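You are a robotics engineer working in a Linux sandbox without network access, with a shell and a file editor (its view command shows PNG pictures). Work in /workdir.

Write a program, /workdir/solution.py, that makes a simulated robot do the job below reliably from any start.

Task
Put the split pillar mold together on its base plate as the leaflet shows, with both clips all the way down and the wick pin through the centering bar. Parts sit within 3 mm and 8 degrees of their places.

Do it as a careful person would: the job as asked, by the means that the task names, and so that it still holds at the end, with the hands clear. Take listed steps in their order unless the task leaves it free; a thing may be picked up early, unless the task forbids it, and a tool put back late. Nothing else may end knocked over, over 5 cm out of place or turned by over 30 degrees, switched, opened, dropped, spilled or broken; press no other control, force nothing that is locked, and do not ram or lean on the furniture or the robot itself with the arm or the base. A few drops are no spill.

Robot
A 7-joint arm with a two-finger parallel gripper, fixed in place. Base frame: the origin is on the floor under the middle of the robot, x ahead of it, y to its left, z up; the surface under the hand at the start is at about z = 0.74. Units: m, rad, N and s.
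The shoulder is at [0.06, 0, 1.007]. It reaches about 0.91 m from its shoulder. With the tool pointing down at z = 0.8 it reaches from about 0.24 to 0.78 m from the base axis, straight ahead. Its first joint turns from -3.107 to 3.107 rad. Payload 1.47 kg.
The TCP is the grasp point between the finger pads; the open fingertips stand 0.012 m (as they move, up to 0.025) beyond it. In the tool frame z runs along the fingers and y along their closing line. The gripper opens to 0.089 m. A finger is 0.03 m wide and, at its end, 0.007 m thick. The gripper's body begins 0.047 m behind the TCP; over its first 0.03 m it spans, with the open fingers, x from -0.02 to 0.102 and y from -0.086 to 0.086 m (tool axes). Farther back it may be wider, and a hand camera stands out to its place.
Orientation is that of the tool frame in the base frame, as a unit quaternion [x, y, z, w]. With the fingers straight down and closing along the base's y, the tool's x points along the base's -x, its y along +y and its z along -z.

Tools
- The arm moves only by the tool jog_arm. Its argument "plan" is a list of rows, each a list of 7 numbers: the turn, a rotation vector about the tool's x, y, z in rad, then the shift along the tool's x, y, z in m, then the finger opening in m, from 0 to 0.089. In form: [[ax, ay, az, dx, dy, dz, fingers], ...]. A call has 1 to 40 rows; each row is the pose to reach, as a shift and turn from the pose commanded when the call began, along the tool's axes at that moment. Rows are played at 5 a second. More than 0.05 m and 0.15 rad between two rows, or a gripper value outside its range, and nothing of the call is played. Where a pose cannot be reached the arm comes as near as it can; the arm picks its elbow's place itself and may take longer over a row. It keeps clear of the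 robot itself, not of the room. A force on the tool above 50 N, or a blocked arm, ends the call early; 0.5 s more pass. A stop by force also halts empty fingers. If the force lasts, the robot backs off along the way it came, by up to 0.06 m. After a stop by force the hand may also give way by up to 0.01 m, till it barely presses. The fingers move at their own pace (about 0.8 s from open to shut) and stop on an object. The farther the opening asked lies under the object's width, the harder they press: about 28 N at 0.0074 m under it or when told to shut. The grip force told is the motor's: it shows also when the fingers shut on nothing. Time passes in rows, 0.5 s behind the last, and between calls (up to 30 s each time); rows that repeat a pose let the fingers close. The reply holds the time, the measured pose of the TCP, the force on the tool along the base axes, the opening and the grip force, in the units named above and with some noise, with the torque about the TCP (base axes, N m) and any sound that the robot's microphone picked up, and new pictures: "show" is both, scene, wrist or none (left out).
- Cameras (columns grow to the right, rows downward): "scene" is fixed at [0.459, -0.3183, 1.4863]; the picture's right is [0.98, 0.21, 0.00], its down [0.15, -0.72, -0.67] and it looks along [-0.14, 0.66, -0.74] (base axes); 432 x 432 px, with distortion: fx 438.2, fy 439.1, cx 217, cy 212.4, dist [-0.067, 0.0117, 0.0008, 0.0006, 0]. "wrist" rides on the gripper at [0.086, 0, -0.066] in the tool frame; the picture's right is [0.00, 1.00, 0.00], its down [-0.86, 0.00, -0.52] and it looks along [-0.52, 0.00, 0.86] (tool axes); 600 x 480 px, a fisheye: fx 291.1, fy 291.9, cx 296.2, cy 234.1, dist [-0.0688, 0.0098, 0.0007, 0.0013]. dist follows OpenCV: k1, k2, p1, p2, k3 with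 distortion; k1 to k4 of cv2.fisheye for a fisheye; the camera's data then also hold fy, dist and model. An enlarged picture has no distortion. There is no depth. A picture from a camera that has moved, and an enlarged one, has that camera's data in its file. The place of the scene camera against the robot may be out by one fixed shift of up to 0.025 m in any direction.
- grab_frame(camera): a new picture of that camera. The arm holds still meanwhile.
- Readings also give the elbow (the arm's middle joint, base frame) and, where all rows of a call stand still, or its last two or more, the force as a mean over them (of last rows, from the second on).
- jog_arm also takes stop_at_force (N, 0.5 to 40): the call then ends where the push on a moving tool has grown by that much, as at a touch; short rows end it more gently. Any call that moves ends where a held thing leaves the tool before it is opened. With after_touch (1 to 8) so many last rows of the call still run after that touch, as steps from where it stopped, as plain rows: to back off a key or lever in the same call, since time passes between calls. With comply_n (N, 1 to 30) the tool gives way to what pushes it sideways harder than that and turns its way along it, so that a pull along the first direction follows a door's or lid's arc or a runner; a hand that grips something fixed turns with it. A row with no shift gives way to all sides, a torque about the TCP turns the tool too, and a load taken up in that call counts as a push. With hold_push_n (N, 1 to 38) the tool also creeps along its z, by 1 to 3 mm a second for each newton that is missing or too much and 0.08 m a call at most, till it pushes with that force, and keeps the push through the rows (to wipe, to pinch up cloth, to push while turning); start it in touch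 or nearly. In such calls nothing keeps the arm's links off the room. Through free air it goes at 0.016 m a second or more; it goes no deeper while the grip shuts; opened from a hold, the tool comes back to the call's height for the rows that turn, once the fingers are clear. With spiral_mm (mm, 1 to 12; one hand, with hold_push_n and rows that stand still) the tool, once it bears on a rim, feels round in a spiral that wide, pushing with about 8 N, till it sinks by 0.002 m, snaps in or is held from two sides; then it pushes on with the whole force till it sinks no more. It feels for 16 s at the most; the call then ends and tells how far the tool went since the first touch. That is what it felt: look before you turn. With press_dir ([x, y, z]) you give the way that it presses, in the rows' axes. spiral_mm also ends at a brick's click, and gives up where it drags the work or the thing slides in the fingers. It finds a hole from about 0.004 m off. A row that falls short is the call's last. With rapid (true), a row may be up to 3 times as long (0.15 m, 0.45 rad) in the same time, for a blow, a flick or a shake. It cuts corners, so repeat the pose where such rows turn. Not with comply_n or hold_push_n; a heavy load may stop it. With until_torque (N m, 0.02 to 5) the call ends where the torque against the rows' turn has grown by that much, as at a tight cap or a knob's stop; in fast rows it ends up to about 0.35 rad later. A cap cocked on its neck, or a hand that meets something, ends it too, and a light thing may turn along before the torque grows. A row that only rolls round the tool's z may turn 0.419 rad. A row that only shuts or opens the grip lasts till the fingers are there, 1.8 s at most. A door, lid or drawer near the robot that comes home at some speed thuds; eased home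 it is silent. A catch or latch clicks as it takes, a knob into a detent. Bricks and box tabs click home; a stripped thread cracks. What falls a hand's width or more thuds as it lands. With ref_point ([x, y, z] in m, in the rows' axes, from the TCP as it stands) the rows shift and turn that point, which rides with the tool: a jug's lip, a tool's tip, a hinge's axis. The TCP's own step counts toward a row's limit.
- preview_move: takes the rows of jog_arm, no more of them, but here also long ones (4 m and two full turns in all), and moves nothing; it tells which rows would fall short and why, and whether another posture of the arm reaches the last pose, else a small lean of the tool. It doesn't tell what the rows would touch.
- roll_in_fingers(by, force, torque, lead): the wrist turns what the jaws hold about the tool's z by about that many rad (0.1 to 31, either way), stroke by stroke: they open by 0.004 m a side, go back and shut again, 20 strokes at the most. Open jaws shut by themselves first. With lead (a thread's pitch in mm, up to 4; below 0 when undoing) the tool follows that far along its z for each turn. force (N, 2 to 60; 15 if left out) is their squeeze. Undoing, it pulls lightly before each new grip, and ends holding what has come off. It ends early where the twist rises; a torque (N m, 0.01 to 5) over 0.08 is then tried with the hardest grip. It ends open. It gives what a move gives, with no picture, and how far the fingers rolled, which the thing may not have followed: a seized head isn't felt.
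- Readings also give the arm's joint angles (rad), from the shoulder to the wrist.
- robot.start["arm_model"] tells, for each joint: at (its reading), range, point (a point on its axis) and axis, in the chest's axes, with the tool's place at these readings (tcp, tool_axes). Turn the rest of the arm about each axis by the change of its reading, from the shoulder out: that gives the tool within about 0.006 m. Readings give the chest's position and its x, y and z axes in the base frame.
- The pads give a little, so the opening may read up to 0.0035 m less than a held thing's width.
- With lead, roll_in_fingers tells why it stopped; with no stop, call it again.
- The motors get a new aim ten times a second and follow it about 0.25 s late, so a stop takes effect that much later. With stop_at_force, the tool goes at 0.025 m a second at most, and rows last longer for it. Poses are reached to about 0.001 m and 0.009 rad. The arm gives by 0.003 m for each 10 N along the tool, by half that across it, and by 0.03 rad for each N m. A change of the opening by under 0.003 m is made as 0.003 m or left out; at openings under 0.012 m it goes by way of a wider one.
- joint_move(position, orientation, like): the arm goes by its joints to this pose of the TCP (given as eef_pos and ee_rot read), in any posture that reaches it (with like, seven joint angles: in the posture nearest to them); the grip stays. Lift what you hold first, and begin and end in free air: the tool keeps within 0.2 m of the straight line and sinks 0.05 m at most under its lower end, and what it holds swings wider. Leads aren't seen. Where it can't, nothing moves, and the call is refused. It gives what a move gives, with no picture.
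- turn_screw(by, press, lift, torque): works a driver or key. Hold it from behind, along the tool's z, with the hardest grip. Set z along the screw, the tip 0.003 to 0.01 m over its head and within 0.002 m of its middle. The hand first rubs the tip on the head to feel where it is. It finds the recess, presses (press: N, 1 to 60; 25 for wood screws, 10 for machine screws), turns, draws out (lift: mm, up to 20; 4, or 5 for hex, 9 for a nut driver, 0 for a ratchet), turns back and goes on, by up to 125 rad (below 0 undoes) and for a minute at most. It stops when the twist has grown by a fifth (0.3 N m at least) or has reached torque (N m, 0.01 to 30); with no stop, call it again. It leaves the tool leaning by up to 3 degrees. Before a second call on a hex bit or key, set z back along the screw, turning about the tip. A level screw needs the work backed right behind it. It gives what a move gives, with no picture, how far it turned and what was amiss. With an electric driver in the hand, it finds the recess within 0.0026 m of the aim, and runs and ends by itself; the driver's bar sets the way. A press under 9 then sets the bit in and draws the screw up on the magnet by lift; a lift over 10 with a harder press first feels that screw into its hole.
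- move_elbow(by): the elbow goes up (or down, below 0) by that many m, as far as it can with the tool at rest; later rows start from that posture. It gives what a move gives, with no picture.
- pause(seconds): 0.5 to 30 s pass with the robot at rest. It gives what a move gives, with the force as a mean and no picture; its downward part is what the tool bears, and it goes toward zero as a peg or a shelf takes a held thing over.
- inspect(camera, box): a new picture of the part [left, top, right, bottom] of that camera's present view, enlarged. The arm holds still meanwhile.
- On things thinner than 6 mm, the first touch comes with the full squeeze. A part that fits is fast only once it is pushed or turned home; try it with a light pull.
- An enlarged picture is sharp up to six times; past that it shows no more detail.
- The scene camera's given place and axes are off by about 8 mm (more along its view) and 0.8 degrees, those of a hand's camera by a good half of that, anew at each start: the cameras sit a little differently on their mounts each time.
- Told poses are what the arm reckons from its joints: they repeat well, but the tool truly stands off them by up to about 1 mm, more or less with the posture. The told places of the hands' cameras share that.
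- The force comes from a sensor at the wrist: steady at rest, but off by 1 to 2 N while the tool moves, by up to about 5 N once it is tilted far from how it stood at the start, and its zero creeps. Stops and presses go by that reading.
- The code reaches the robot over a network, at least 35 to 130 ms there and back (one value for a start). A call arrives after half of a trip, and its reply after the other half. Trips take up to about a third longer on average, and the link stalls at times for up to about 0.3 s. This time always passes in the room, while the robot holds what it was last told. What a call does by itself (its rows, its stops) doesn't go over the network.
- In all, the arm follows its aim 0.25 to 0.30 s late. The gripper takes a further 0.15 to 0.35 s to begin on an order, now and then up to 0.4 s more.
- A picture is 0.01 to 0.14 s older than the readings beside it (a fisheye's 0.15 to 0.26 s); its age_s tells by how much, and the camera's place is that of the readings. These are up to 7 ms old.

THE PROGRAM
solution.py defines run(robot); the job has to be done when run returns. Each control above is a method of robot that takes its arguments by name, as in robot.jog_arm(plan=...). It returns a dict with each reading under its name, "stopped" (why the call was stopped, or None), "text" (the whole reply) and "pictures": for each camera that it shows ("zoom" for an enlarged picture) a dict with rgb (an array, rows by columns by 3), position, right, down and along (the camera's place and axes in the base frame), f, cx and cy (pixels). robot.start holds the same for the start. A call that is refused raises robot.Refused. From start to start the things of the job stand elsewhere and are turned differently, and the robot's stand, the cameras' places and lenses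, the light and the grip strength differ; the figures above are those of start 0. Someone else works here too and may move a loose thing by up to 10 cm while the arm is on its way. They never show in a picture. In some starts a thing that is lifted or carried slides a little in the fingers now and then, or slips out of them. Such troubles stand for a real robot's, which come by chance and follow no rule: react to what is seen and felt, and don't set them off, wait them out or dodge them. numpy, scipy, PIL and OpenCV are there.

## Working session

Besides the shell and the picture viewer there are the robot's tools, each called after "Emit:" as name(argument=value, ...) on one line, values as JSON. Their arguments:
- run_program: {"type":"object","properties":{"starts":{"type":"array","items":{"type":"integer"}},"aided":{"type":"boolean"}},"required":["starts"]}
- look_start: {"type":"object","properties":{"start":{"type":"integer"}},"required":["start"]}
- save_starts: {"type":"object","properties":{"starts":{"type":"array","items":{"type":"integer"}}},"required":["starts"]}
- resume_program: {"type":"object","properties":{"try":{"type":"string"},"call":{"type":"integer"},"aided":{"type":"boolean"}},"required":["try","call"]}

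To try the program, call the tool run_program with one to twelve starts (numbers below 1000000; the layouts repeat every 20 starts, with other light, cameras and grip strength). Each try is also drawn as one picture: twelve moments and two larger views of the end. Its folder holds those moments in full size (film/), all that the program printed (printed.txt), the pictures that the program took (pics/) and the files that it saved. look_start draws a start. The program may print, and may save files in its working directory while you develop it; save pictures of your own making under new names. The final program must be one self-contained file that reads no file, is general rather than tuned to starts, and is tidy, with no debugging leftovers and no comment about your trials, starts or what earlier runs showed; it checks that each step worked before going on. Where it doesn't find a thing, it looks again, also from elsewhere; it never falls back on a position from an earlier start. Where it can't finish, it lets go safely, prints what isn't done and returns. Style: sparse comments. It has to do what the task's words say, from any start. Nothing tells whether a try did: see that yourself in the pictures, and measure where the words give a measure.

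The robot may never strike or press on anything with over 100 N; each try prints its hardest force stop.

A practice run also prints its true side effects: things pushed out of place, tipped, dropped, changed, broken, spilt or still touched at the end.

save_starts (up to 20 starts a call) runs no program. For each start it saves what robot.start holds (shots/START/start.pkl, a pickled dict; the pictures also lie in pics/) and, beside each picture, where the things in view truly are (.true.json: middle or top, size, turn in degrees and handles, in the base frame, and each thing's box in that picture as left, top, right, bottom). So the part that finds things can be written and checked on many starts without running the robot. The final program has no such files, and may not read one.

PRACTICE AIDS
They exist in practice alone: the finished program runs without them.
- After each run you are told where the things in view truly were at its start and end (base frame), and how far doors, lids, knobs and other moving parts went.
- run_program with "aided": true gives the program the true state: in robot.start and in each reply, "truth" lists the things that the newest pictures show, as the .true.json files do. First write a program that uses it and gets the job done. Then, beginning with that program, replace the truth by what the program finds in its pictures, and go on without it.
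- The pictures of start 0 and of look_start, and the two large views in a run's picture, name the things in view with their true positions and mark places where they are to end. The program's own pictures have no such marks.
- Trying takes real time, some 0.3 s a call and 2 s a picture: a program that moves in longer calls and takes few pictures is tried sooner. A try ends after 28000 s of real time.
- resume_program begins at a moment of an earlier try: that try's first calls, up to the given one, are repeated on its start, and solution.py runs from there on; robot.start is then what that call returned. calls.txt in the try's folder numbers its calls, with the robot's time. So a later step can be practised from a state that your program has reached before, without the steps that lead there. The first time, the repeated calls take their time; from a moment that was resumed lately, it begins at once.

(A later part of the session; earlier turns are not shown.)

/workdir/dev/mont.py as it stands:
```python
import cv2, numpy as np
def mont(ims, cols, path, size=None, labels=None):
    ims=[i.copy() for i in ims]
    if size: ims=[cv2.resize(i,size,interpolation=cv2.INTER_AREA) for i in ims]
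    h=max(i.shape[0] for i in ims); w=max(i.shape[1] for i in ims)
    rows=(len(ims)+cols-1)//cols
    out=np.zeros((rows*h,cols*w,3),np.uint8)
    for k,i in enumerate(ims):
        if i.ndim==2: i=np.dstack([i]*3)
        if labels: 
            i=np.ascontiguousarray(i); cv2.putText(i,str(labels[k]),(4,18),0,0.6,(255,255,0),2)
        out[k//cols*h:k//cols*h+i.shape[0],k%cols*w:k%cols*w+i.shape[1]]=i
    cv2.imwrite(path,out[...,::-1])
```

View /workdir/view/a.png

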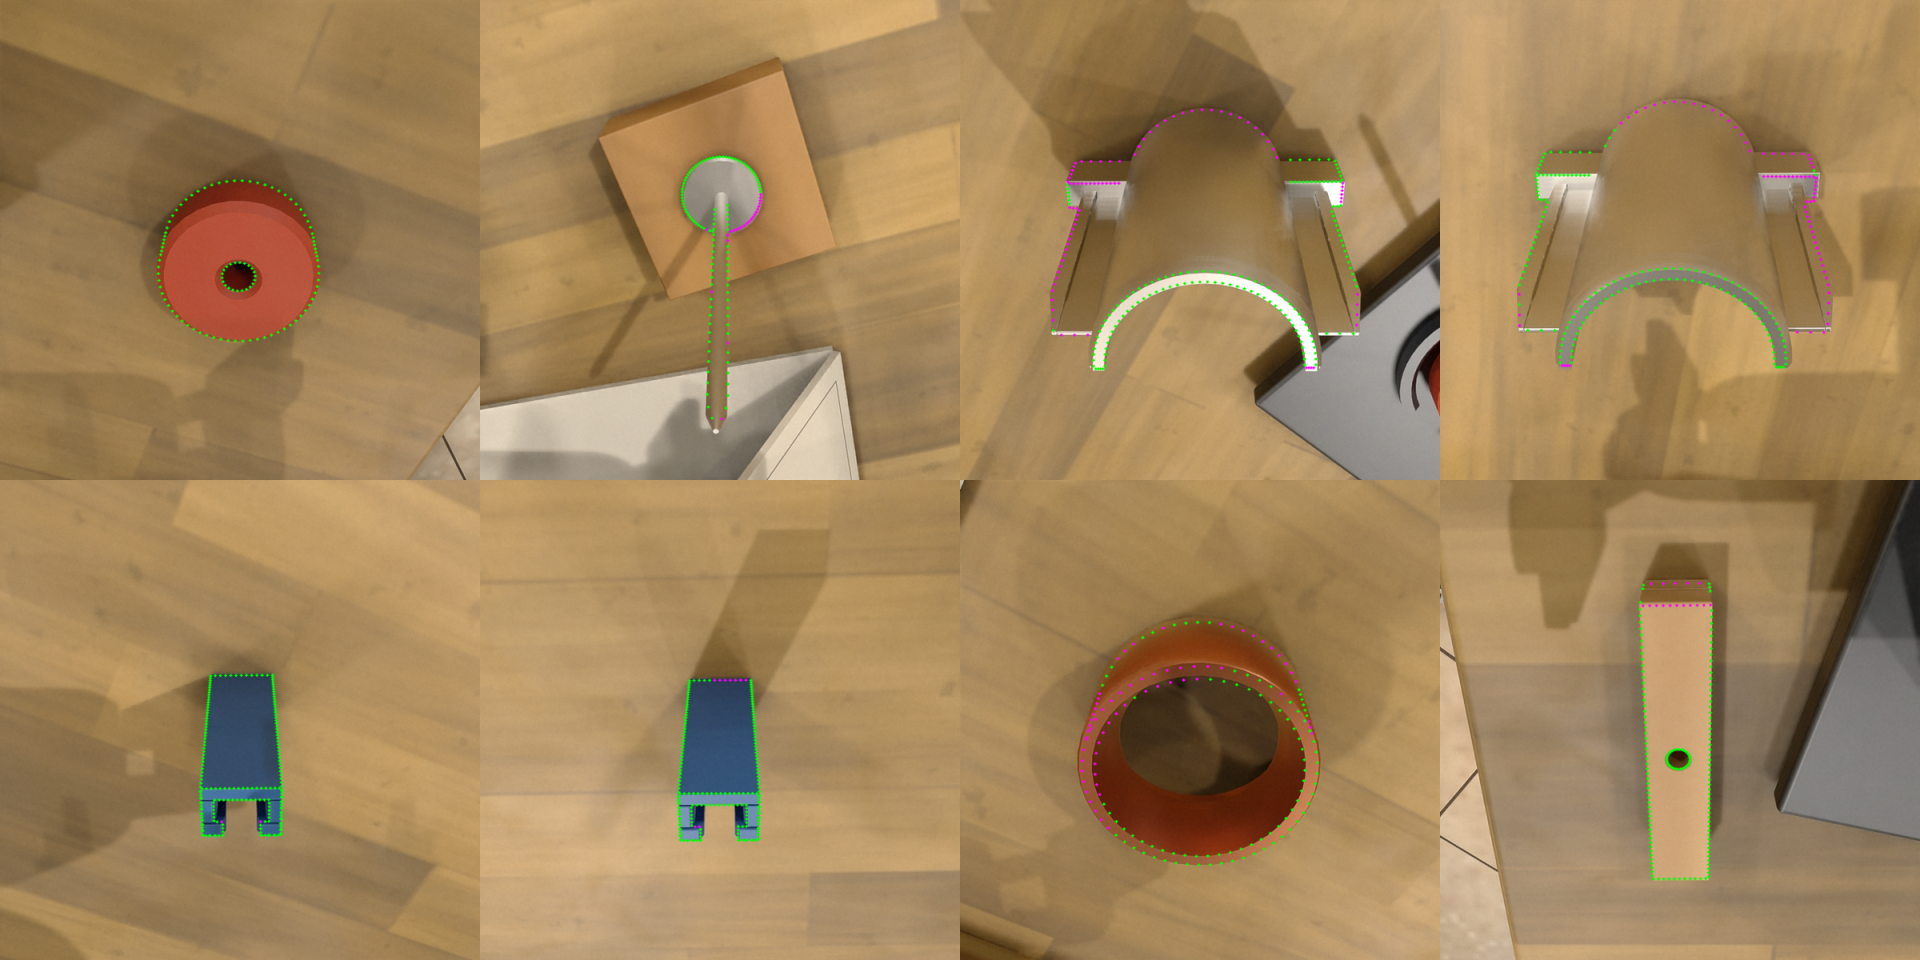

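```bash
cd /workdir; ls; ls dev runs; cat dev/p1_core.py dev/p2_fit.py
```

```text
dev
pics
runs
shots
solution.py
start0
view
dev:
c1.py
c2.py
c3.py
common.py
e1.py
e2.py
e3.py
ev.py
lib0.py
m1.py
mont.py
p1_core.py
p2_fit.py
p3_shapes.py
t_arm.py
t_arm2.py

runs:
002_start1
003_start4
004_start12
005_start12
006_start12
007_start12
008_start11
008_start2
008_start5
008_start8
"""Assembles the split pillar mold: seal, wick pin, two halves, two clips, collar, centering bar."""
import cv2
import numpy as np
from scipy.ndimage import gaussian_filter1d
from scipy.spatial.transform import Rotation

MM = 1e-3
PI = np.pi
UP = np.array([0.0, 0.0, 1.0])


# ---------------------------------------------------------------- poses

def pose(p=(0, 0, 0), R=None):
    T = np.eye(4)
    T[:3, 3] = p
    if R is not None:
        T[:3, :3] = R
    return T


def turn(v):
    return cv2.Rodrigues(np.asarray(v, float))[0]


def rotvec(R):
    return Rotation.from_matrix(R[:3, :3]).as_rotvec()


def upright(x, y, z, yaw):
    return pose((x, y, z), turn((0, 0, yaw)))


def nudge(v):
    return pose(v[:3], turn(v[3:6]))


def inv(T):
    return pose(-T[:3, :3].T @ T[:3, 3], T[:3, :3].T)


def apply(T, P):
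    return np.asarray(P, float) @ T[:3, :3].T + T[:3, 3]


def shifted(T, d):
    return pose(T[:3, 3] + d, T[:3, :3])


def yaw_of(T):
    return np.arctan2(T[1, 0] - T[0, 1], T[0, 0] + T[1, 1])


def wrap(a):
    return (a + PI) % (2 * PI) - PI


def hand(p, heading, pitch=0.0):
    """Tool pose with the fingers down and the camera looking along `heading`."""
    return pose(p, turn((0, 0, heading)) @ turn((0, pitch, 0)) @ np.diag([-1.0, 1.0, -1.0]))


def heading_of(T):
    return np.arctan2(-T[0, 1], T[1, 1])


# ---------------------------------------------------------------- pictures

class View:
    """A picture, the told pose of its camera and the pose and opening of the hand."""

    def __init__(self, pic, tool=None, opening=None):
        self.rgb = np.ascontiguousarray(pic['rgb'], np.uint8)
        self.h, self.w = self.rgb.shape[:2]
        self.f = np.array([pic['f'], pic.get('fy', pic['f'])], float)
        self.c = np.array([pic['cx'], pic['cy']], float)
        self.dist = pic.get('dist')
        self.fisheye = pic.get('model') == 'fisheye'
        axes = np.stack([pic['right'], pic['down'], pic['along']], 1)
        self.told = pose(pic['position'], Rotation.from_matrix(axes).as_matrix())
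        self.cam = self.told
        self.tool = tool
        self.opening = opening

    def pixels(self, Q):
        x, y, z = Q[..., 0], Q[..., 1], Q[..., 2]
        k = self.dist
        if self.fisheye:
            r = np.hypot(x, y) + 1e-12
            a = np.arctan2(r, z)
            b = a * a
            s = a * (1 + b * (k[0] + b * (k[1] + b * (k[2] + b * k[3])))) / r
            u, v = x * s, y * s
        else:
            z = np.maximum(z, 1e-3)
            u, v = x / z, y / z
            if k is not None:
                b = np.minimum(u * u + v * v, 2.0)
                s = 1 + b * (k[0] + b * (k[1] + b * k[4]))
                u, v = (u * s + 2 * k[2] * u * v + k[3] * (b + 2 * u * u),
                        v * s + k[2] * (b + 2 * v * v) + 2 * k[3] * u * v)
        return np.stack([u, v], -1) * self.f + self.c

    def project(self, P):
        return self.pixels(apply(inv(self.cam), P))

    def inside(self, uv, margin=2):
        ok = ((uv[..., 0] > margin) & (uv[..., 0] < self.w - 1 - margin)
              & (uv[..., 1] > margin) & (uv[..., 1] < self.h - 1 - margin))
        if self.fisheye:
            ok &= np.linalg.norm(uv - self.c, axis=-1) < 0.96 * self.f[0]
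        return ok

    def sample(self, uv):
        uv = uv.astype(np.float32)
        return cv2.remap(self.rgb.astype(np.float32), uv[..., 0], uv[..., 1], cv2.INTER_LINEAR,
                         borderMode=cv2.BORDER_REPLICATE)


# ---------------------------------------------------------------- fitting outlines to pictures

def hull(Q):
    """Indices of the outline of camera-frame points, and that outline on the plane z = 1."""
    xy = (Q[:, :2] / np.maximum(Q[:, 2:], 1e-3)).astype(np.float32)
    idx = cv2.convexHull(xy, returnPoints=False)[:, 0]
    return idx, xy[idx].astype(float)


def covered(Q, corners, margin):
    """Which camera-frame points lie within the outline of the convex body with these corners."""
    if corners[:, 2].max() < 0.01:
        return np.zeros(len(Q), bool)
    _, poly = hull(corners)
    side = np.roll(poly, -1, 0) - poly
    out = np.stack([side[:, 1], -side[:, 0]], 1) / (np.linalg.norm(side, axis=1, keepdims=True) + 1e-12)
    depth = np.maximum(Q[:, 2], 1e-3)
    gap = (Q[:, :2] / depth[:, None]) @ out.T - (poly * out).sum(1)
    return gap.max(1) < margin / depth


def spread(line, step):
    """Evenly spaced points along a polyline, with its direction at each."""
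    side = np.diff(line, axis=0)
    length = np.linalg.norm(side, axis=1) + 1e-12
    ends = np.cumsum(length)
    n = max(1, int(round(ends[-1] / step)))
    s = (np.arange(n) + 0.5) * ends[-1] / n
    k = np.searchsorted(ends, s)
    way = side[k] / length[k, None]
    return line[k + 1] - way * (ends[k] - s)[:, None], way


def edge_points(shape, T, blockers=()):
    """Points on the visible edges of a shape at the pose T in the camera's frame."""
    bodies = [apply(T, b.corners) for b in shape.bodies]
    found = []
    for i, body in enumerate(shape.bodies):
        if body.cue is None:
            continue
        idx, _ = hull(bodies[i])
        P, way = spread(body.corners[np.r_[idx, idx[0]]], shape.step)
        keep = np.ones(len(P), bool) if body.where is None else body.where(P, way)
        for j in body.behind:
            keep &= ~covered(apply(T, P), bodies[j], 0.3 * MM)
        found.append((P[keep], way[keep], body.cue))
    eye = inv(T)[:3, 3]
    for line in shape.lines:
        P, way = spread(line.points, line.step or shape.step)
        keep = (eye - P) @ line.facing > 0.05 * np.linalg.norm(eye - P, axis=1)
        for j in line.behind:
            keep &= ~covered(apply(T, P), bodies[j], 0.3 * MM)
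        found.append((P[keep], way[keep], line.cue))
    P = np.vstack([f[0] for f in found])
    way = np.vstack([f[1] for f in found])
    cue = np.vstack([np.tile(f[2], (len(f[0]), 1)) for f in found])
    keep = apply(T, P)[:, 2] > 0.02
    for corners in blockers:
        keep &= ~covered(apply(T, P), corners, 1.0 * MM)
    return P[keep], way[keep], cue[keep]


class Edges:
    """Candidate edges in one picture, searched across the edges of a shape."""
    KEEP = 4

    def __init__(self, view, shape, T, reach, blockers=()):
        P, way, cue = edge_points(shape, T, blockers)
        uv = view.pixels(apply(T, P))
        along = view.pixels(apply(T, P + way * 0.2 * MM)) - uv
        size = np.linalg.norm(along, axis=1)
        self.scale = view.f[0] / np.linalg.norm(apply(T, P), axis=1)
        ok = view.inside(uv, 4) & (size > 0.04 * MM * self.scale)
        self.view, self.P, self.uv, self.scale, cue = view, P[ok], uv[ok], self.scale[ok], cue[ok]
        self.count = int(ok.sum())
        if not self.count:
            return
        along = along[ok] / size[ok, None]
        self.normal = np.stack([along[:, 1], -along[:, 0]], 1)
        pitch = max(0.5, np.median(self.scale) * 0.08 * MM)
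        half = int(np.ceil(reach * np.median(self.scale) / pitch)) + 7
        s = np.arange(-half, half + 1) * pitch
        grid = self.uv[:, None] + s[None, :, None] * self.normal[:, None]
        sideways = np.clip(self.scale * 0.25 * MM, 0.7, 2.5)[:, None, None] * along[:, None]
        profile = view.sample(np.concatenate([grid + k * sideways for k in (-2, -1, 0, 1, 2)]))
        profile = profile.reshape(5, self.count, len(s), 3).mean(0)
        slope = gaussian_filter1d(profile, 2.0, axis=1, order=1, mode='nearest') * 7
        slope /= gaussian_filter1d(profile, 6.0, axis=1, mode='nearest') + 12
        signed = -np.einsum('nsc,nc->ns', slope, cue)
        tint = slope - slope.mean(2, keepdims=True)
        plain = np.sqrt(0.5 * slope.mean(2) ** 2 + 2 * (tint ** 2).sum(2))
        power = np.where(np.abs(cue).sum(1)[:, None] > 0, signed, plain)
        a, b, c = power[:, :-2], power[:, 1:-1], power[:, 2:]
        peak = np.where((b > a) & (b >= c) & (b > 0.035) & view.inside(grid[:, 1:-1]), b, 0)
        peak[:, :3] = peak[:, -3:] = 0
        best = np.argsort(-peak, axis=1)[:, :self.KEEP]
        rows = np.arange(self.count)[:, None]
        bend = np.minimum((a - 2 * b + c)[rows, best], -1e-9)
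        self.offset = s[1:-1][best] + np.clip(0.5 * (a - c)[rows, best] / bend, -1, 1) * pitch
        power = peak[rows, best]
        self.weight = power / (power + 0.08) * np.sqrt(power / (power[:, :1] + 1e-9))

    def moved(self, T):
        return ((self.view.pixels(apply(T, self.P)) - self.uv) * self.normal).sum(1)

    def match(self, T, width):
        """Distance in metres from each point to its likeliest candidate, and that one's weight."""
        miss = (self.offset - self.moved(T)[:, None]) / self.scale[:, None]
        like = self.weight * np.exp(-0.5 * (miss / width) ** 2)
        rows, k = np.arange(self.count), like.argmax(1)
        return miss[rows, k], like[rows, k]


class Fit:
    """Moves the parameters x, from zero, until the shapes lie on the edges in the pictures.

    sights(x) lists (view, shape, pose in the camera's frame, blockers); `play` is the
    expected size of each parameter; `reach` is how far the edges may lie off at first.
    """

    def __init__(self, sights, play, reach, fine=0.25 * MM):
        play = np.asarray(play, float)
        x = np.zeros(len(play))
        width = reach / 2
        info = np.diag(play ** -2.0)
        for last in (False,) * 8 + (True,):
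            last = last or width <= fine
            width = max(width, fine)
            edges = [Edges(v, s, T, 2.5 * width, b) for v, s, T, b in sights(x)]
            used = [i for i, e in enumerate(edges) if e.count]
            if not used:
                break
            for _ in range(6):
                now = sights(x)
                steps = [sights(x + d) for d in np.eye(len(x)) * 1e-5]
                J = np.vstack([np.stack([(edges[i].moved(s[i][2]) - edges[i].moved(now[i][2]))
                                         / edges[i].scale / 1e-5 for s in steps], 1) for i in used])
                miss, like = map(np.concatenate, zip(*[edges[i].match(now[i][2], width) for i in used]))
                W = like / (2 * width) ** 2
                info = J.T @ (J * W[:, None]) + np.diag(play ** -2.0)
                dx = np.linalg.solve(info, J.T @ (W * miss) - x / play ** 2)
                x = x + dx
                if np.abs(J @ dx).max() < 0.05 * width:
                    break
            if last:
                break
            width *= 0.55
        self.x = x
        self.doubt = np.sqrt(np.diag(np.linalg.inv(info)))
        self.edges, self.seen, self.hits = edges, [], []
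        for e, sight in zip(edges, sights(x)):
            self.seen.append(e.count)
            self.hits.append(e.match(sight[2], 1.6 * fine)[1] if e.count else np.zeros(0))
        self.count = sum(self.seen)
        self.score = float(np.concatenate(self.hits).mean()) if self.count else 0.0
```

```bash
cd /workdir; cat dev/p3_shapes.py dev/common.py dev/ev.py
```

```text
# ---------------------------------------------------------------- shapes (mm; origin under the middle)

ANY = np.zeros(3)
BLUER = np.array([-1.0, 0.0, 1.0])
REDDER = np.array([1.0, -1.0, 0.0])
LIGHTER = np.full(3, 0.25)


class Body:
    """A convex piece. Its outline is an edge, with the colour change `cue` towards its inside."""

    def __init__(self, corners, cue=None, behind=(), where=None):
        self.corners = np.asarray(corners, float) * MM
        self.cue, self.behind, self.where = cue, behind, where


class Line:
    """An edge on a face, with the colour change `cue` towards its right as seen from outside."""

    def __init__(self, points, cue, facing=UP, behind=(), step=None):
        self.points = np.asarray(points, float) * MM
        self.cue, self.facing, self.behind, self.step = cue, np.asarray(facing, float), behind, step


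class Shape:
    def __init__(self, bodies, lines=(), step=2.0):
        self.bodies, self.lines, self.step = bodies, lines, step * MM


def arc(r, z, start=0.0, end=2 * PI, n=48):
    a = np.linspace(end, start, n + 1)
    return np.stack([r * np.cos(a), r * np.sin(a), np.full(n + 1, float(z))], 1)


def lathe(*profile, start=0.0, end=2 * PI):
    return np.vstack([arc(r, z, start, end) for r, z in profile])


def box(xs, ys, zs, bevel=0.0):
    corners = np.array([(x, y, z) for x in xs for y in ys for z in zs], float)
    if not bevel:
        return corners
    inward = np.sign(corners.mean(0) - corners) * bevel
    return np.vstack([corners + inward * (1 - e) for e in np.eye(3)])


def loop(points, z):
    """A closed outline from its corners, given anticlockwise."""
    return [(x, y, z) for x, y in [*points, points[0]][::-1]]


def plate_shape(bare):
    top = np.vstack([box((-65, 65), (-50, 50), (12.2,)), box((-64.2, 64.2), (-49.2, 49.2), (13,))])
    stud = [Line(arc(2, 20), LIGHTER, step=0.8 * MM)] if bare else []
    return Shape([Body(top, BLUER)], stud, 3)


def seal_shape():
    return Shape([Body(lathe((20.5, 0.3), (20.5, 14.3), (18.6, 16)), REDDER)],
                 [Line(arc(4.25, 14.4), -LIGHTER, step=1.2 * MM)])


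def pin_shape():
    return Shape([Body(lathe((2, 11), (2, 126), (0.7, 132)), ANY, where=lambda P, way: P[:, 2] > 0.02),
                  Body(lathe((13, 8), (13, 11)))],
                 [Line(arc(12.6, 11), ANY, behind=(0,), step=1.0 * MM)], 4)


def half_shape():
    tube = Body(lathe((24.4, 0), (24.4, 99.2), (23.6, 100), end=PI), ANY, behind=(1, 2, 3, 4),
                where=lambda P, way: (np.hypot(P[:, 0], P[:, 1]) > 0.024) & (P[:, 2] < 0.098))
    flanges, feet, lines = [], [], []
    for k, s in enumerate((1, -1)):
        flange = np.vstack([box((22 * s, 36 * s), (0, 5), (18, 76)), box((22 * s, 34.3 * s), (0, 1), (87,))])
        flanges.append(Body(flange, ANY, behind=(0, 3 + k), where=lambda P, way: np.abs(P[:, 0]) > 0.026))
        feet.append(Body(box((21.4 * s, 41 * s), (0, 8), (0, 18)), ANY, behind=(0, 1 + k),
                         where=lambda P, way: (np.abs(P[:, 0]) > 0.026) & (P[:, 2] < 0.0175)))
        ledge = [(25 * s, 8, 18), (41 * s, 8, 18), (41 * s, 0, 18), (37 * s, 0, 18)][::s]
        lines.append(Line(ledge, BLUER, behind=(0, 1 + k), step=1.2 * MM))
        lines.append(Line([(23.4 * s, 0, 100), (21.4 * s, 0, 100)][::s], BLUER, step=0.5 * MM))
    lines += [Line(arc(23.6, 100, end=PI), BLUER, step=1.5 * MM),
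              Line(arc(21.2, 100, end=PI)[::-1], BLUER, step=1.5 * MM)]
    return Shape([tube, *flanges, *feet], lines, 3)


def clip_shape():
    face = [(-6.5, -8.9), (6.5, -8.9), (6.5, 8.9), (-6.5, 8.9), (-6.5, 4.3), (-2.6, 4.3), (-2.6, 6.2),
            (3.4, 6.2), (3.4, -6.2), (-2.6, -6.2), (-2.6, -4.3), (-6.5, -4.3)]
    solid = lambda P, way: (P[:, 0] > -0.006) | (np.abs(P[:, 1]) > 0.004)
    return Shape([Body(box((-6.5, 6.5), (-8.9, 8.9), (0, 58)), BLUER, where=solid)],
                 [Line(loop(face, 58), np.array([0, 0, 0.75]), step=1.0 * MM)], 1.5)


def collar_shape():
    return Shape([Body(lathe((28.4, 0), (28.4, 28)), REDDER, where=lambda P, way: P[:, 2] < 0.027)],
                 [Line(arc(28.3, 28), ANY), Line(arc(25.3, 28), -LIGHTER)], 3)


def bar_shape():
    low = lambda P, way: P[:, 2] < 0.0165
    feet = [Body(box((30 * s, 40 * s), (-8, 8), (0, 8)), ANY, behind=(0,), where=low) for s in (1, -1)]
    return Shape([Body(box((-40, 40), (-8, 8), (8, 17)), ANY, behind=(1, 2), where=low), *feet],
                 [Line(loop([(-40, -8), (40, -8), (40, 8), (-40, 8)], 17), ANY, step=1.5 * MM),
                  Line(arc(2.95, 17), -LIGHTER, step=0.6 * MM)], 3)


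def reach_of_fingers(opening):
    """How far the fingertips stand beyond the TCP; they swing forward as they shut."""
    return np.sqrt(0.055 ** 2 - (opening / 2 - 0.009) ** 2) - 0.030


def finger_bodies(opening):
    w, z = opening / 2 / MM, reach_of_fingers(opening) / MM
    bodies = []
    for s in (1, -1):
        bodies += [box((-15.5, 15.5), (s * w, s * (w + 7)), (z - 38, z)),
                   box((-8, 8), (s * w, s * (w + 13)), (z - 45, z - 8)),
                   np.vstack([box((-13, 13), (s * w, s * (w + 20)), (z - 40,)),
                              box((-13, 13), (s * w, s * (w + 42)), (z - 60, z - 70))])]
    return [b * MM for b in bodies] + [box((-20, 20), (-50, 50), (-47, -70)) * MM]
import pickle, glob, os, sys, json, time
for _f in sorted(glob.glob('/workdir/dev/p[0-9]_*.py')): exec(compile(open(_f).read(), _f, 'exec'))
from mont import mont
np.set_printoptions(precision=3, suppress=True, linewidth=170)
def oldview(r, key='zoom'):
    return View(r[key], pose(r['p'], r['R']), r.get('opening', 0.089))
def draw(fit, i, img=None):
    e = fit.edges[i]; im = e.view.rgb.copy() if img is None else img
    if e.count:
        for uv, h in zip(e.uv, fit.hits[i]):
            cv2.circle(im, (int(uv[0]*16), int(uv[1]*16)), 20, (0,255,0) if h > 0.3 else (255,0,255), -1, cv2.LINE_AA, 4)
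    return im
def ortho(view, T, xr, yr, s, grid=5):
    xs=np.arange(xr[0],xr[1],1/s); ys=np.arange(yr[1],yr[0],-1/s)
    X,Y=np.meshgrid(xs,ys)
    im=view.sample(view.project(apply(T,np.stack([X,Y,0*X],-1)*MM))).clip(0,255).astype(np.uint8)
    if grid:
      for x in range(int(np.ceil(xr[0]/grid))*grid,int(xr[1]),grid):
        u=int(round((x-xr[0])*s)); cv2.putText(im,str(x),(u-8,12),0,0.35,(255,255,0),1)
        for y in range(int(np.ceil(yr[0]/grid))*grid,int(yr[1]),grid):
            v=int(round((yr[1]-y)*s)); cv2.circle(im,(u,v),1,(0,255,0),-1); cv2.putText(im,str(y),(0,v+4),0,0.35,(255,255,0),1)
    return im
from common import *
SH = {'mold seal': seal_shape(), 'wick pin': pin_shape(), 'mold half': half_shape(), 'mold clip': clip_shape(), 'pouring collar': collar_shape(), 'centering bar': bar_shape(), 'mold base plate': plate_shape(True)}
M0 = pose((0.0864, 0, -0.0658), np.array([[0, -0.8558, -0.5173], [1, 0, 0], [0, -0.5173, 0.8558]]))
def tp(t):
    T = upright(t['centre'][0], t['centre'][1], t['foot_top_z'][0], np.radians(t['yaw']))
    return T @ pose((0, -0.012, 0)) if t['name'] == 'mold half' else T
def fingers(v): return [apply(inv(v.cam)@v.tool, b) for b in finger_bodies(v.opening)]
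def load(run):
    L = pickle.load(open(f'../runs/{run}/log.pkl', 'rb'))
    for r in L: r['v'] = oldview(r); r['fv'] = oldview(r, 'full')
    C = [r['v'] for r in L if r['tag'] == 'calib']
    P0 = tp([t for r in L if r['tag'] == 'calib' for t in r['truth'] if 'plate' in t['name']][0])
    def sights(x):
        T = shifted(P0@upright(0,0,0,x[2]), (x[0], x[1], 0))
        return [(v, SH['mold base plate'], inv(v.tool@M0@nudge(x[3:]))@T, ()) for v in C]
    f = Fit(sights, [0.01, 0.01, 0.05]+[0.005]*3+[0.01]*3, 12*MM, fine=0.3*MM)
    print(run, f.x*1e3, '%.2f' % f.score, f.doubt*1e3)
    M = M0@nudge(f.x[3:])
    for r in L: r['v'].cam = r['fv'].cam = r['v'].tool@M
    return L, M
if __name__ == '__main__':
  ims = []
  for run in ('008_start2', '008_start5', '008_start8', '008_start11'):
    L, M = load(run)
    for r in L:
        if '_' not in r['tag']: continue
        n, st = r['tag'].split('_'); v = r['v']
        if st not in sys.argv[1:]: continue
        ts = [t for t in r['truth'] if t['name'] == n]
        t = min(ts, key=lambda t: np.linalg.norm(np.array(t['centre'])-v.tool[:3,3]-[0,0,-0.04])); T0 = tp(t)
        if st == 'pre':
            f = Fit(lambda x: [(v, SH[n], inv(v.cam)@shifted(T0@upright(0,0,0,x[2]), (x[0], x[1], 0)), fingers(v))], [0.005, 0.005, 0.1], 4*MM)
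            g = Fit(lambda x: [(v, SH[n], inv(v.cam)@shifted(T0@upright(0,0,0,x[2]), (x[0], x[1], x[3])), fingers(v))], [0.005, 0.005, 0.1, 0.005], 4*MM)
            print('  ', n.ljust(15), (v.tool[:2,:2].T@f.x[:2]*1e3).round(1), '%.1f' % np.degrees(f.x[2]), 'score %.2f' % f.score, f.count, 'free z %.1f' % (g.x[3]*1e3))
        else:
            G = inv(v.tool)@T0; c = pose((0, 0, 0.015))
            place = lambda x: c@nudge(x)@inv(c)@G
            f = Fit(lambda x: [(v, SH[n], inv(M)@place(x), fingers(v))], [0.003, 0.001, 0.004, 0.02, 0.1, 0.05], 5*MM)
            print('  ', n.ljust(15), st.ljust(7), 'foot', ((place(f.x)[:3,3]-G[:3,3])*1e3).round(1), 'y %.1f' % (place(f.x)[1,3]*1e3), np.degrees(f.x[3:]).round(1), t['tilt'], 'score %.2f' % f.score, f.count)
        if run in ('008_start5',): ims.append(draw(f, 0))
  mont(ims, 4, '../view/a.png', (480, 480))
```

```bash
cd /workdir; cat dev/t_arm2.py; cat shots/0/pics/*scene.true.json | head -120
```

```text
import pickle
np.set_printoptions(precision=1, suppress=True, linewidth=170)
def tip(w): return 0.012 + np.sqrt(0.055**2-(w/2-0.009)**2) - 0.04204
def azimuth(p): return np.arctan2(p[1], p[0]-0.06)
class Arm:
    def __init__(self, robot):
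        self.robot = robot; self.now = robot.start; self.aim = self.tool; self.grip = 0.089; self.log = []
    @property
    def tool(self): return pose(self.now['eef_pos'], Rotation.from_quat(self.now['ee_rot']).as_matrix())
    def err(self): return np.r_[self.tool[:3,3]-self.aim[:3,3], rotvec(self.tool@inv(self.aim))]*1e3
    def move(self, T=None, grip=None, step=0.04, hold=1, **kw):
        T = self.aim if T is None else T
        if grip is not None: self.grip = grip
        D = inv(self.aim) @ T; v = np.r_[rotvec(D), D[:3,3]]
        n = int(np.clip(np.ceil(max(np.linalg.norm(v[3:])/step, np.linalg.norm(v[:3])/0.14)), 1, 40-hold))
        rows = [[*map(float, v*min(k, n)/n), self.grip] for k in range(1, n+1+hold)]
        self.now = self.robot.jog_arm(plan=rows, **kw)
        self.aim = T
        if self.now['stopped'] or 'hold_push_n' in kw:
            self.aim = shifted(T, UP*(self.tool[2,3]-T[2,3]))
        return self.now
    def travel(self, T):
        az = azimuth(T[:3,3]); q7 = float(np.clip(wrap(az-heading_of(T)-PI), -3, 3))
        self.now = self.robot.joint_move(position=list(map(float, T[:3,3])), orientation=list(map(float, Rotation.from_matrix(T[:3,:3]).as_quat())), like=[float(az), -0.1, 0, 1.8, 0, 1.2, q7])
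        self.aim = T
    def look(self, tag, P=None, half=0.05):
        r = self.robot.grab_frame(camera='wrist'); pic = r['pictures']['wrist']
        rec = dict(tag=tag, p=self.tool[:3,3], R=self.tool[:3,:3], full=pic, truth=r.get('truth'), opening=self.now['opening'])
        if P is not None:
            u, v = View(pic).project(P); h = max(half/np.linalg.norm(P-pic['position'])*291, 40)
            rec['zoom'] = self.robot.inspect(camera='wrist', box=[int(max(0,u-h)), int(max(0,v-h)), int(min(600,u+h)), int(min(480,v+h))])['pictures']['zoom']
        self.log.append(rec)
        return rec['truth']
    def say(self, s):
        n = self.now
        print('  ', s, 'z %.4f'%n['eef_pos'][2], 'F', n['ft_force'], 'o', n['opening'], self.err(), n['stopped'] or '', {k: v for k, v in n.items() if k not in self.robot.start and k not in ('pictures',) and 'allow' not in k} or '')
def at(T, z): return shifted(T, UP*(z-T[2,3]))

def run(robot):
    a = Arm(robot)
    things = list(robot.start['truth'])
    def truth_pose(t):
        T = upright(t['centre'][0], t['centre'][1], t['foot_top_z'][0], np.radians(t['yaw']))
        return T @ pose((0, -0.012, 0)) if t['name'] == 'mold half' else T
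    def get(n): return [truth_pose(t) for t in things if t['name'] == n]
    P = get('mold base plate')[0] @ pose((0, 0, 0.013))
    az0 = np.mean([azimuth(t['centre']) for t in things if t['name'].startswith('mold')])
    for da in (-0.7, -0.35, 0, 0.35, 0.7):
        az = az0+da
        a.travel(hand((0.06+0.42*np.cos(az), 0.42*np.sin(az), 1.06), az+PI)); a.move()
        a.look('survey', np.array([0.06+0.5*np.cos(az), 0.5*np.sin(az), 0.74]), 0.24)
    for k, q in enumerate((-2.2, -0.7, 0.7, 2.2)):
        a.travel(hand(P[:3,3]*[1,1,0]+UP*(0.95 if k%2 else 0.92), azimuth(P[:3,3])+PI+q)); a.move()
        a.look('calib', P[:3,3], 0.09)
    def job(name, T, G, w, op, goal, hover, engage, force, side=0):
        nonlocal P
        print(name, a.now['clock'])
        for k in range(3):
            a.travel(at(T@G, 1.0)); a.move(shifted(T@G, UP*0.06), grip=0.089, hold=2)
            tr = a.look(name+'_pre', T[:3,3]+UP*(G[2,3]-0.03)*0.6, 0.06)
            c = [truth_pose(t) for t in tr if t['name'] == name and np.linalg.norm(np.array(t['centre'][:2])-P[:2,3]) > 0.05]
            if not c: print('  not in view'); break
            T2 = min(c, key=lambda X: np.linalg.norm(X[:3,3]-T[:3,3]))
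            if np.linalg.norm(T2[:3,3]-T[:3,3]) < 0.003: break
            print('  MOVED', (T2-T)[:3,3]*1e3, np.degrees(yaw_of(T2)-yaw_of(T))); a.move(at(a.aim, 1.0))
            T = T2 if 'half' in name or 'clip' in name or 'bar' in name else pose(T2[:3,3], T[:3,:3])
        a.move(shifted(T@G, UP*0.03), grip=op); a.move(T@G, step=0.01)
        a.move(grip=0.0, hold=3); o = a.now['opening']
        def inhand(tag, tr):
            c = [t for t in tr if t['name'] == name]
            t = min(c, key=lambda t: np.linalg.norm(np.array(t['centre'])-a.tool[:3,3])) if c else None
            X = a.tool@inv(G)
            print('  ', tag, a.now['opening'], t and (apply(inv(X), t['centre'])*1e3, round(float(np.degrees(wrap(np.radians(t['yaw'])-yaw_of(X))))), t['tilt']))
        mid = lambda: apply(a.tool@inv(G), (0, 0, (G[2,3]-0.03)*0.5))
        inhand('grip', a.look(name+'_gripped', mid(), 0.05))
        a.move(shifted(a.aim, UP*0.02), step=0.005); a.move(at(a.aim, 0.91+G[2,3]))
        o2 = a.now['opening']
        H = goal @ G
        S = goal @ pose((0, side, 0)) @ G
        a.travel(at(S, 0.91+G[2,3])); o3 = a.now['opening']; a.move(shifted(S, UP*hover), hold=2)
        tr = a.look(name+'_hover', P[:3,3]+UP*0.02, 0.09); inhand(f'hover {o2} {o3}', tr)
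        for t in tr:
            if 'plate' in t['name'] and np.linalg.norm(np.array(t['centre'][:2])-P[:2,3]) > 0.002: print('  PLATE MOVED', t); return False
        a.look(name+'_held', mid(), 0.045)
        if a.now['opening'] < o-0.002: print('  LOST', [t for t in a.robot.grab_frame(camera='scene')['truth'] if t['name'] == name]); a.move(at(a.aim, 1.05)); return False
        if side: a.move(shifted(S, UP*0.02), step=0.015, stop_at_force=6)
        a.move(shifted(H, UP*engage), step=0.01)
        a.move(shifted(H, UP*-0.012), step=0.004, stop_at_force=force); a.say('down %.1f' % ((a.tool[2,3]-H[2,3])*1e3))
        a.move(hold=1); a.say('rest %.1f' % ((a.tool[2,3]-H[2,3])*1e3))
        a.move(grip=op, hold=3)
        a.move(shifted(a.aim, UP*0.06), step=0.015, grip=op); a.move(grip=0.089, hold=3)
        for t in a.look(name+'_after', P[:3,3]+UP*0.04, 0.09):
            if t['name'] == name and np.linalg.norm(np.array(t['centre'][:2])-P[:2,3]) < 0.06: print('    ', (apply(inv(P), t['centre'])*1e3), t['yaw'], t['tilt'])
        a.move(at(a.aim, 1.0))
        return True
    def G(x, y, top, depth, w, heading): return hand((x, y, top-depth+tip(w)), heading)
    def rnd(T): return upright(*T[:3,3], azimuth(T[:3,3]))
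    Pr = upright(*P[:3,3], azimuth(P[:3,3]))
    jobs = [('mold seal', rnd(get('mold seal')[0]), G(0,0,0.016,0.008,0.041,PI/2), 0.041, 0.056, Pr, 0.025, 0.011, 25),
      ('wick pin', rnd(get('wick pin')[0]), G(0,0,0.132,0.035,0.004,PI/2), 0.004, 0.025, Pr@pose((0,0,0.008)), 0.025, 0.011, 8)]
    for k, T in enumerate(get('mold half')):
        jobs.append(('mold half', T, G(0,0.0155 if k else 0.012,0.1,0.011,0.049,-PI/2), 0.049, 0.062, P@upright(0,0,0,k*PI), 0.11 if k else 0.03, 0.02, 12, 0.003))
    for k, T in enumerate(get('mold clip')):
        jobs.append(('mold clip', T, G(0.009,0,0.058,0.018,0.018,PI), 0.018, 0.03, P@upright(0,0,0,k*PI)@pose((0.0336,0,0.018)), 0.09, 0.073, 20))
    jobs.append(('pouring collar', rnd(get('pouring collar')[0]), G(0,0,0.028,0.012,0.057,PI/2), 0.057, 0.072, Pr@pose((0,0,0.089)), 0.03, 0.014, 12))
    jobs.append(('centering bar', get('centering bar')[0], G(0,0,0.017,0.008,0.016,PI), 0.016, 0.03, P@pose((0,0,0.1104)), 0.04, 0.028, 8))
    try:
        for j in jobs:
            if not job(*j): break
    except robot.Refused as e: print('REFUSED', e)
    pickle.dump(a.log, open('log.pkl', 'wb'))
{"time_s": 0.0, "things": [{"name": "mold base plate", "centre": [0.394, 0.378, 0.75], "size": [0.13, 0.1, 0.02], "yaw": -147.0, "tilt": 0, "foot_top_z": [0.74, 0.76], "box": [204, 195, 273, 242]}, {"name": "mold seal", "centre": [0.195, 0.315, 0.748], "size": [0.041, 0.041, 0.016], "yaw": -1.0, "tilt": 0, "foot_top_z": [0.74, 0.756], "box": [138, 216, 157, 232]}, {"name": "wick pin", "centre": [0.597, 0.264, 0.82], "size": [0.026, 0.026, 0.132], "yaw": -56.0, "tilt": 0, "foot_top_z": [0.754, 0.886], "box": [321, 227, 340, 272]}, {"name": "mold half", "centre": [0.24, 0.456, 0.79], "size": [0.082, 0.024, 0.1], "yaw": -23.0, "tilt": 0, "foot_top_z":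 [0.74, 0.84], "box": [165, 152, 194, 197]}, {"name": "mold half", "centre": [0.546, 0.179, 0.79], "size": [0.082, 0.024, 0.1], "yaw": 87.0, "tilt": 0, "foot_top_z": [0.74, 0.84], "box": [292, 265, 314, 323]}, {"name": "mold clip", "centre": [0.349, 0.194, 0.769], "size": [0.013, 0.018, 0.058], "yaw": -90.0, "tilt": 0, "foot_top_z": [0.74, 0.798], "box": [196, 261, 207, 284]}, {"name": "mold clip", "centre": [0.178, 0.495, 0.769], "size": [0.013, 0.018, 0.058], "yaw": 143.0, "tilt": 0, "foot_top_z": [0.74, 0.798], "box": [156, 154, 167, 176]}, {"name": "pouring collar", "centre": [0.119, 0.563, 0.754], "size": [0.057, 0.057, 0.028], "yaw": 176.0, "tilt": 0, "foot_top_z": [0.74, 0.768], "box": [137, 140, 160, 162]}, {"name": "centering bar", "centre": [0.626, 0.057, 0.748], "size": [0.08, 0.016, 0.017], "yaw": -110.0, "tilt": 0, "foot_top_z": [0.74, 0.757], "box": [325, 345, 352, 391]}, {"name": "fall candle", "centre": [-0.045, 0.719, 0.824], "size": [0.076, 0.076, 0.088], "yaw": -41.0, "tilt": 0, "foot_top_z": [0.78, 0.868], "box": [91, 75, 124, 111]}, {"name": "pillar mold leaflet", "centre": [0.468, 0.639, 0.873], "size": [0.42, 0.193, 0.265], "yaw": -44.0, "tilt": 0, "foot_top_z": [0.74, 1.005], "box": [209, 26, 382, 215]}]}
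```

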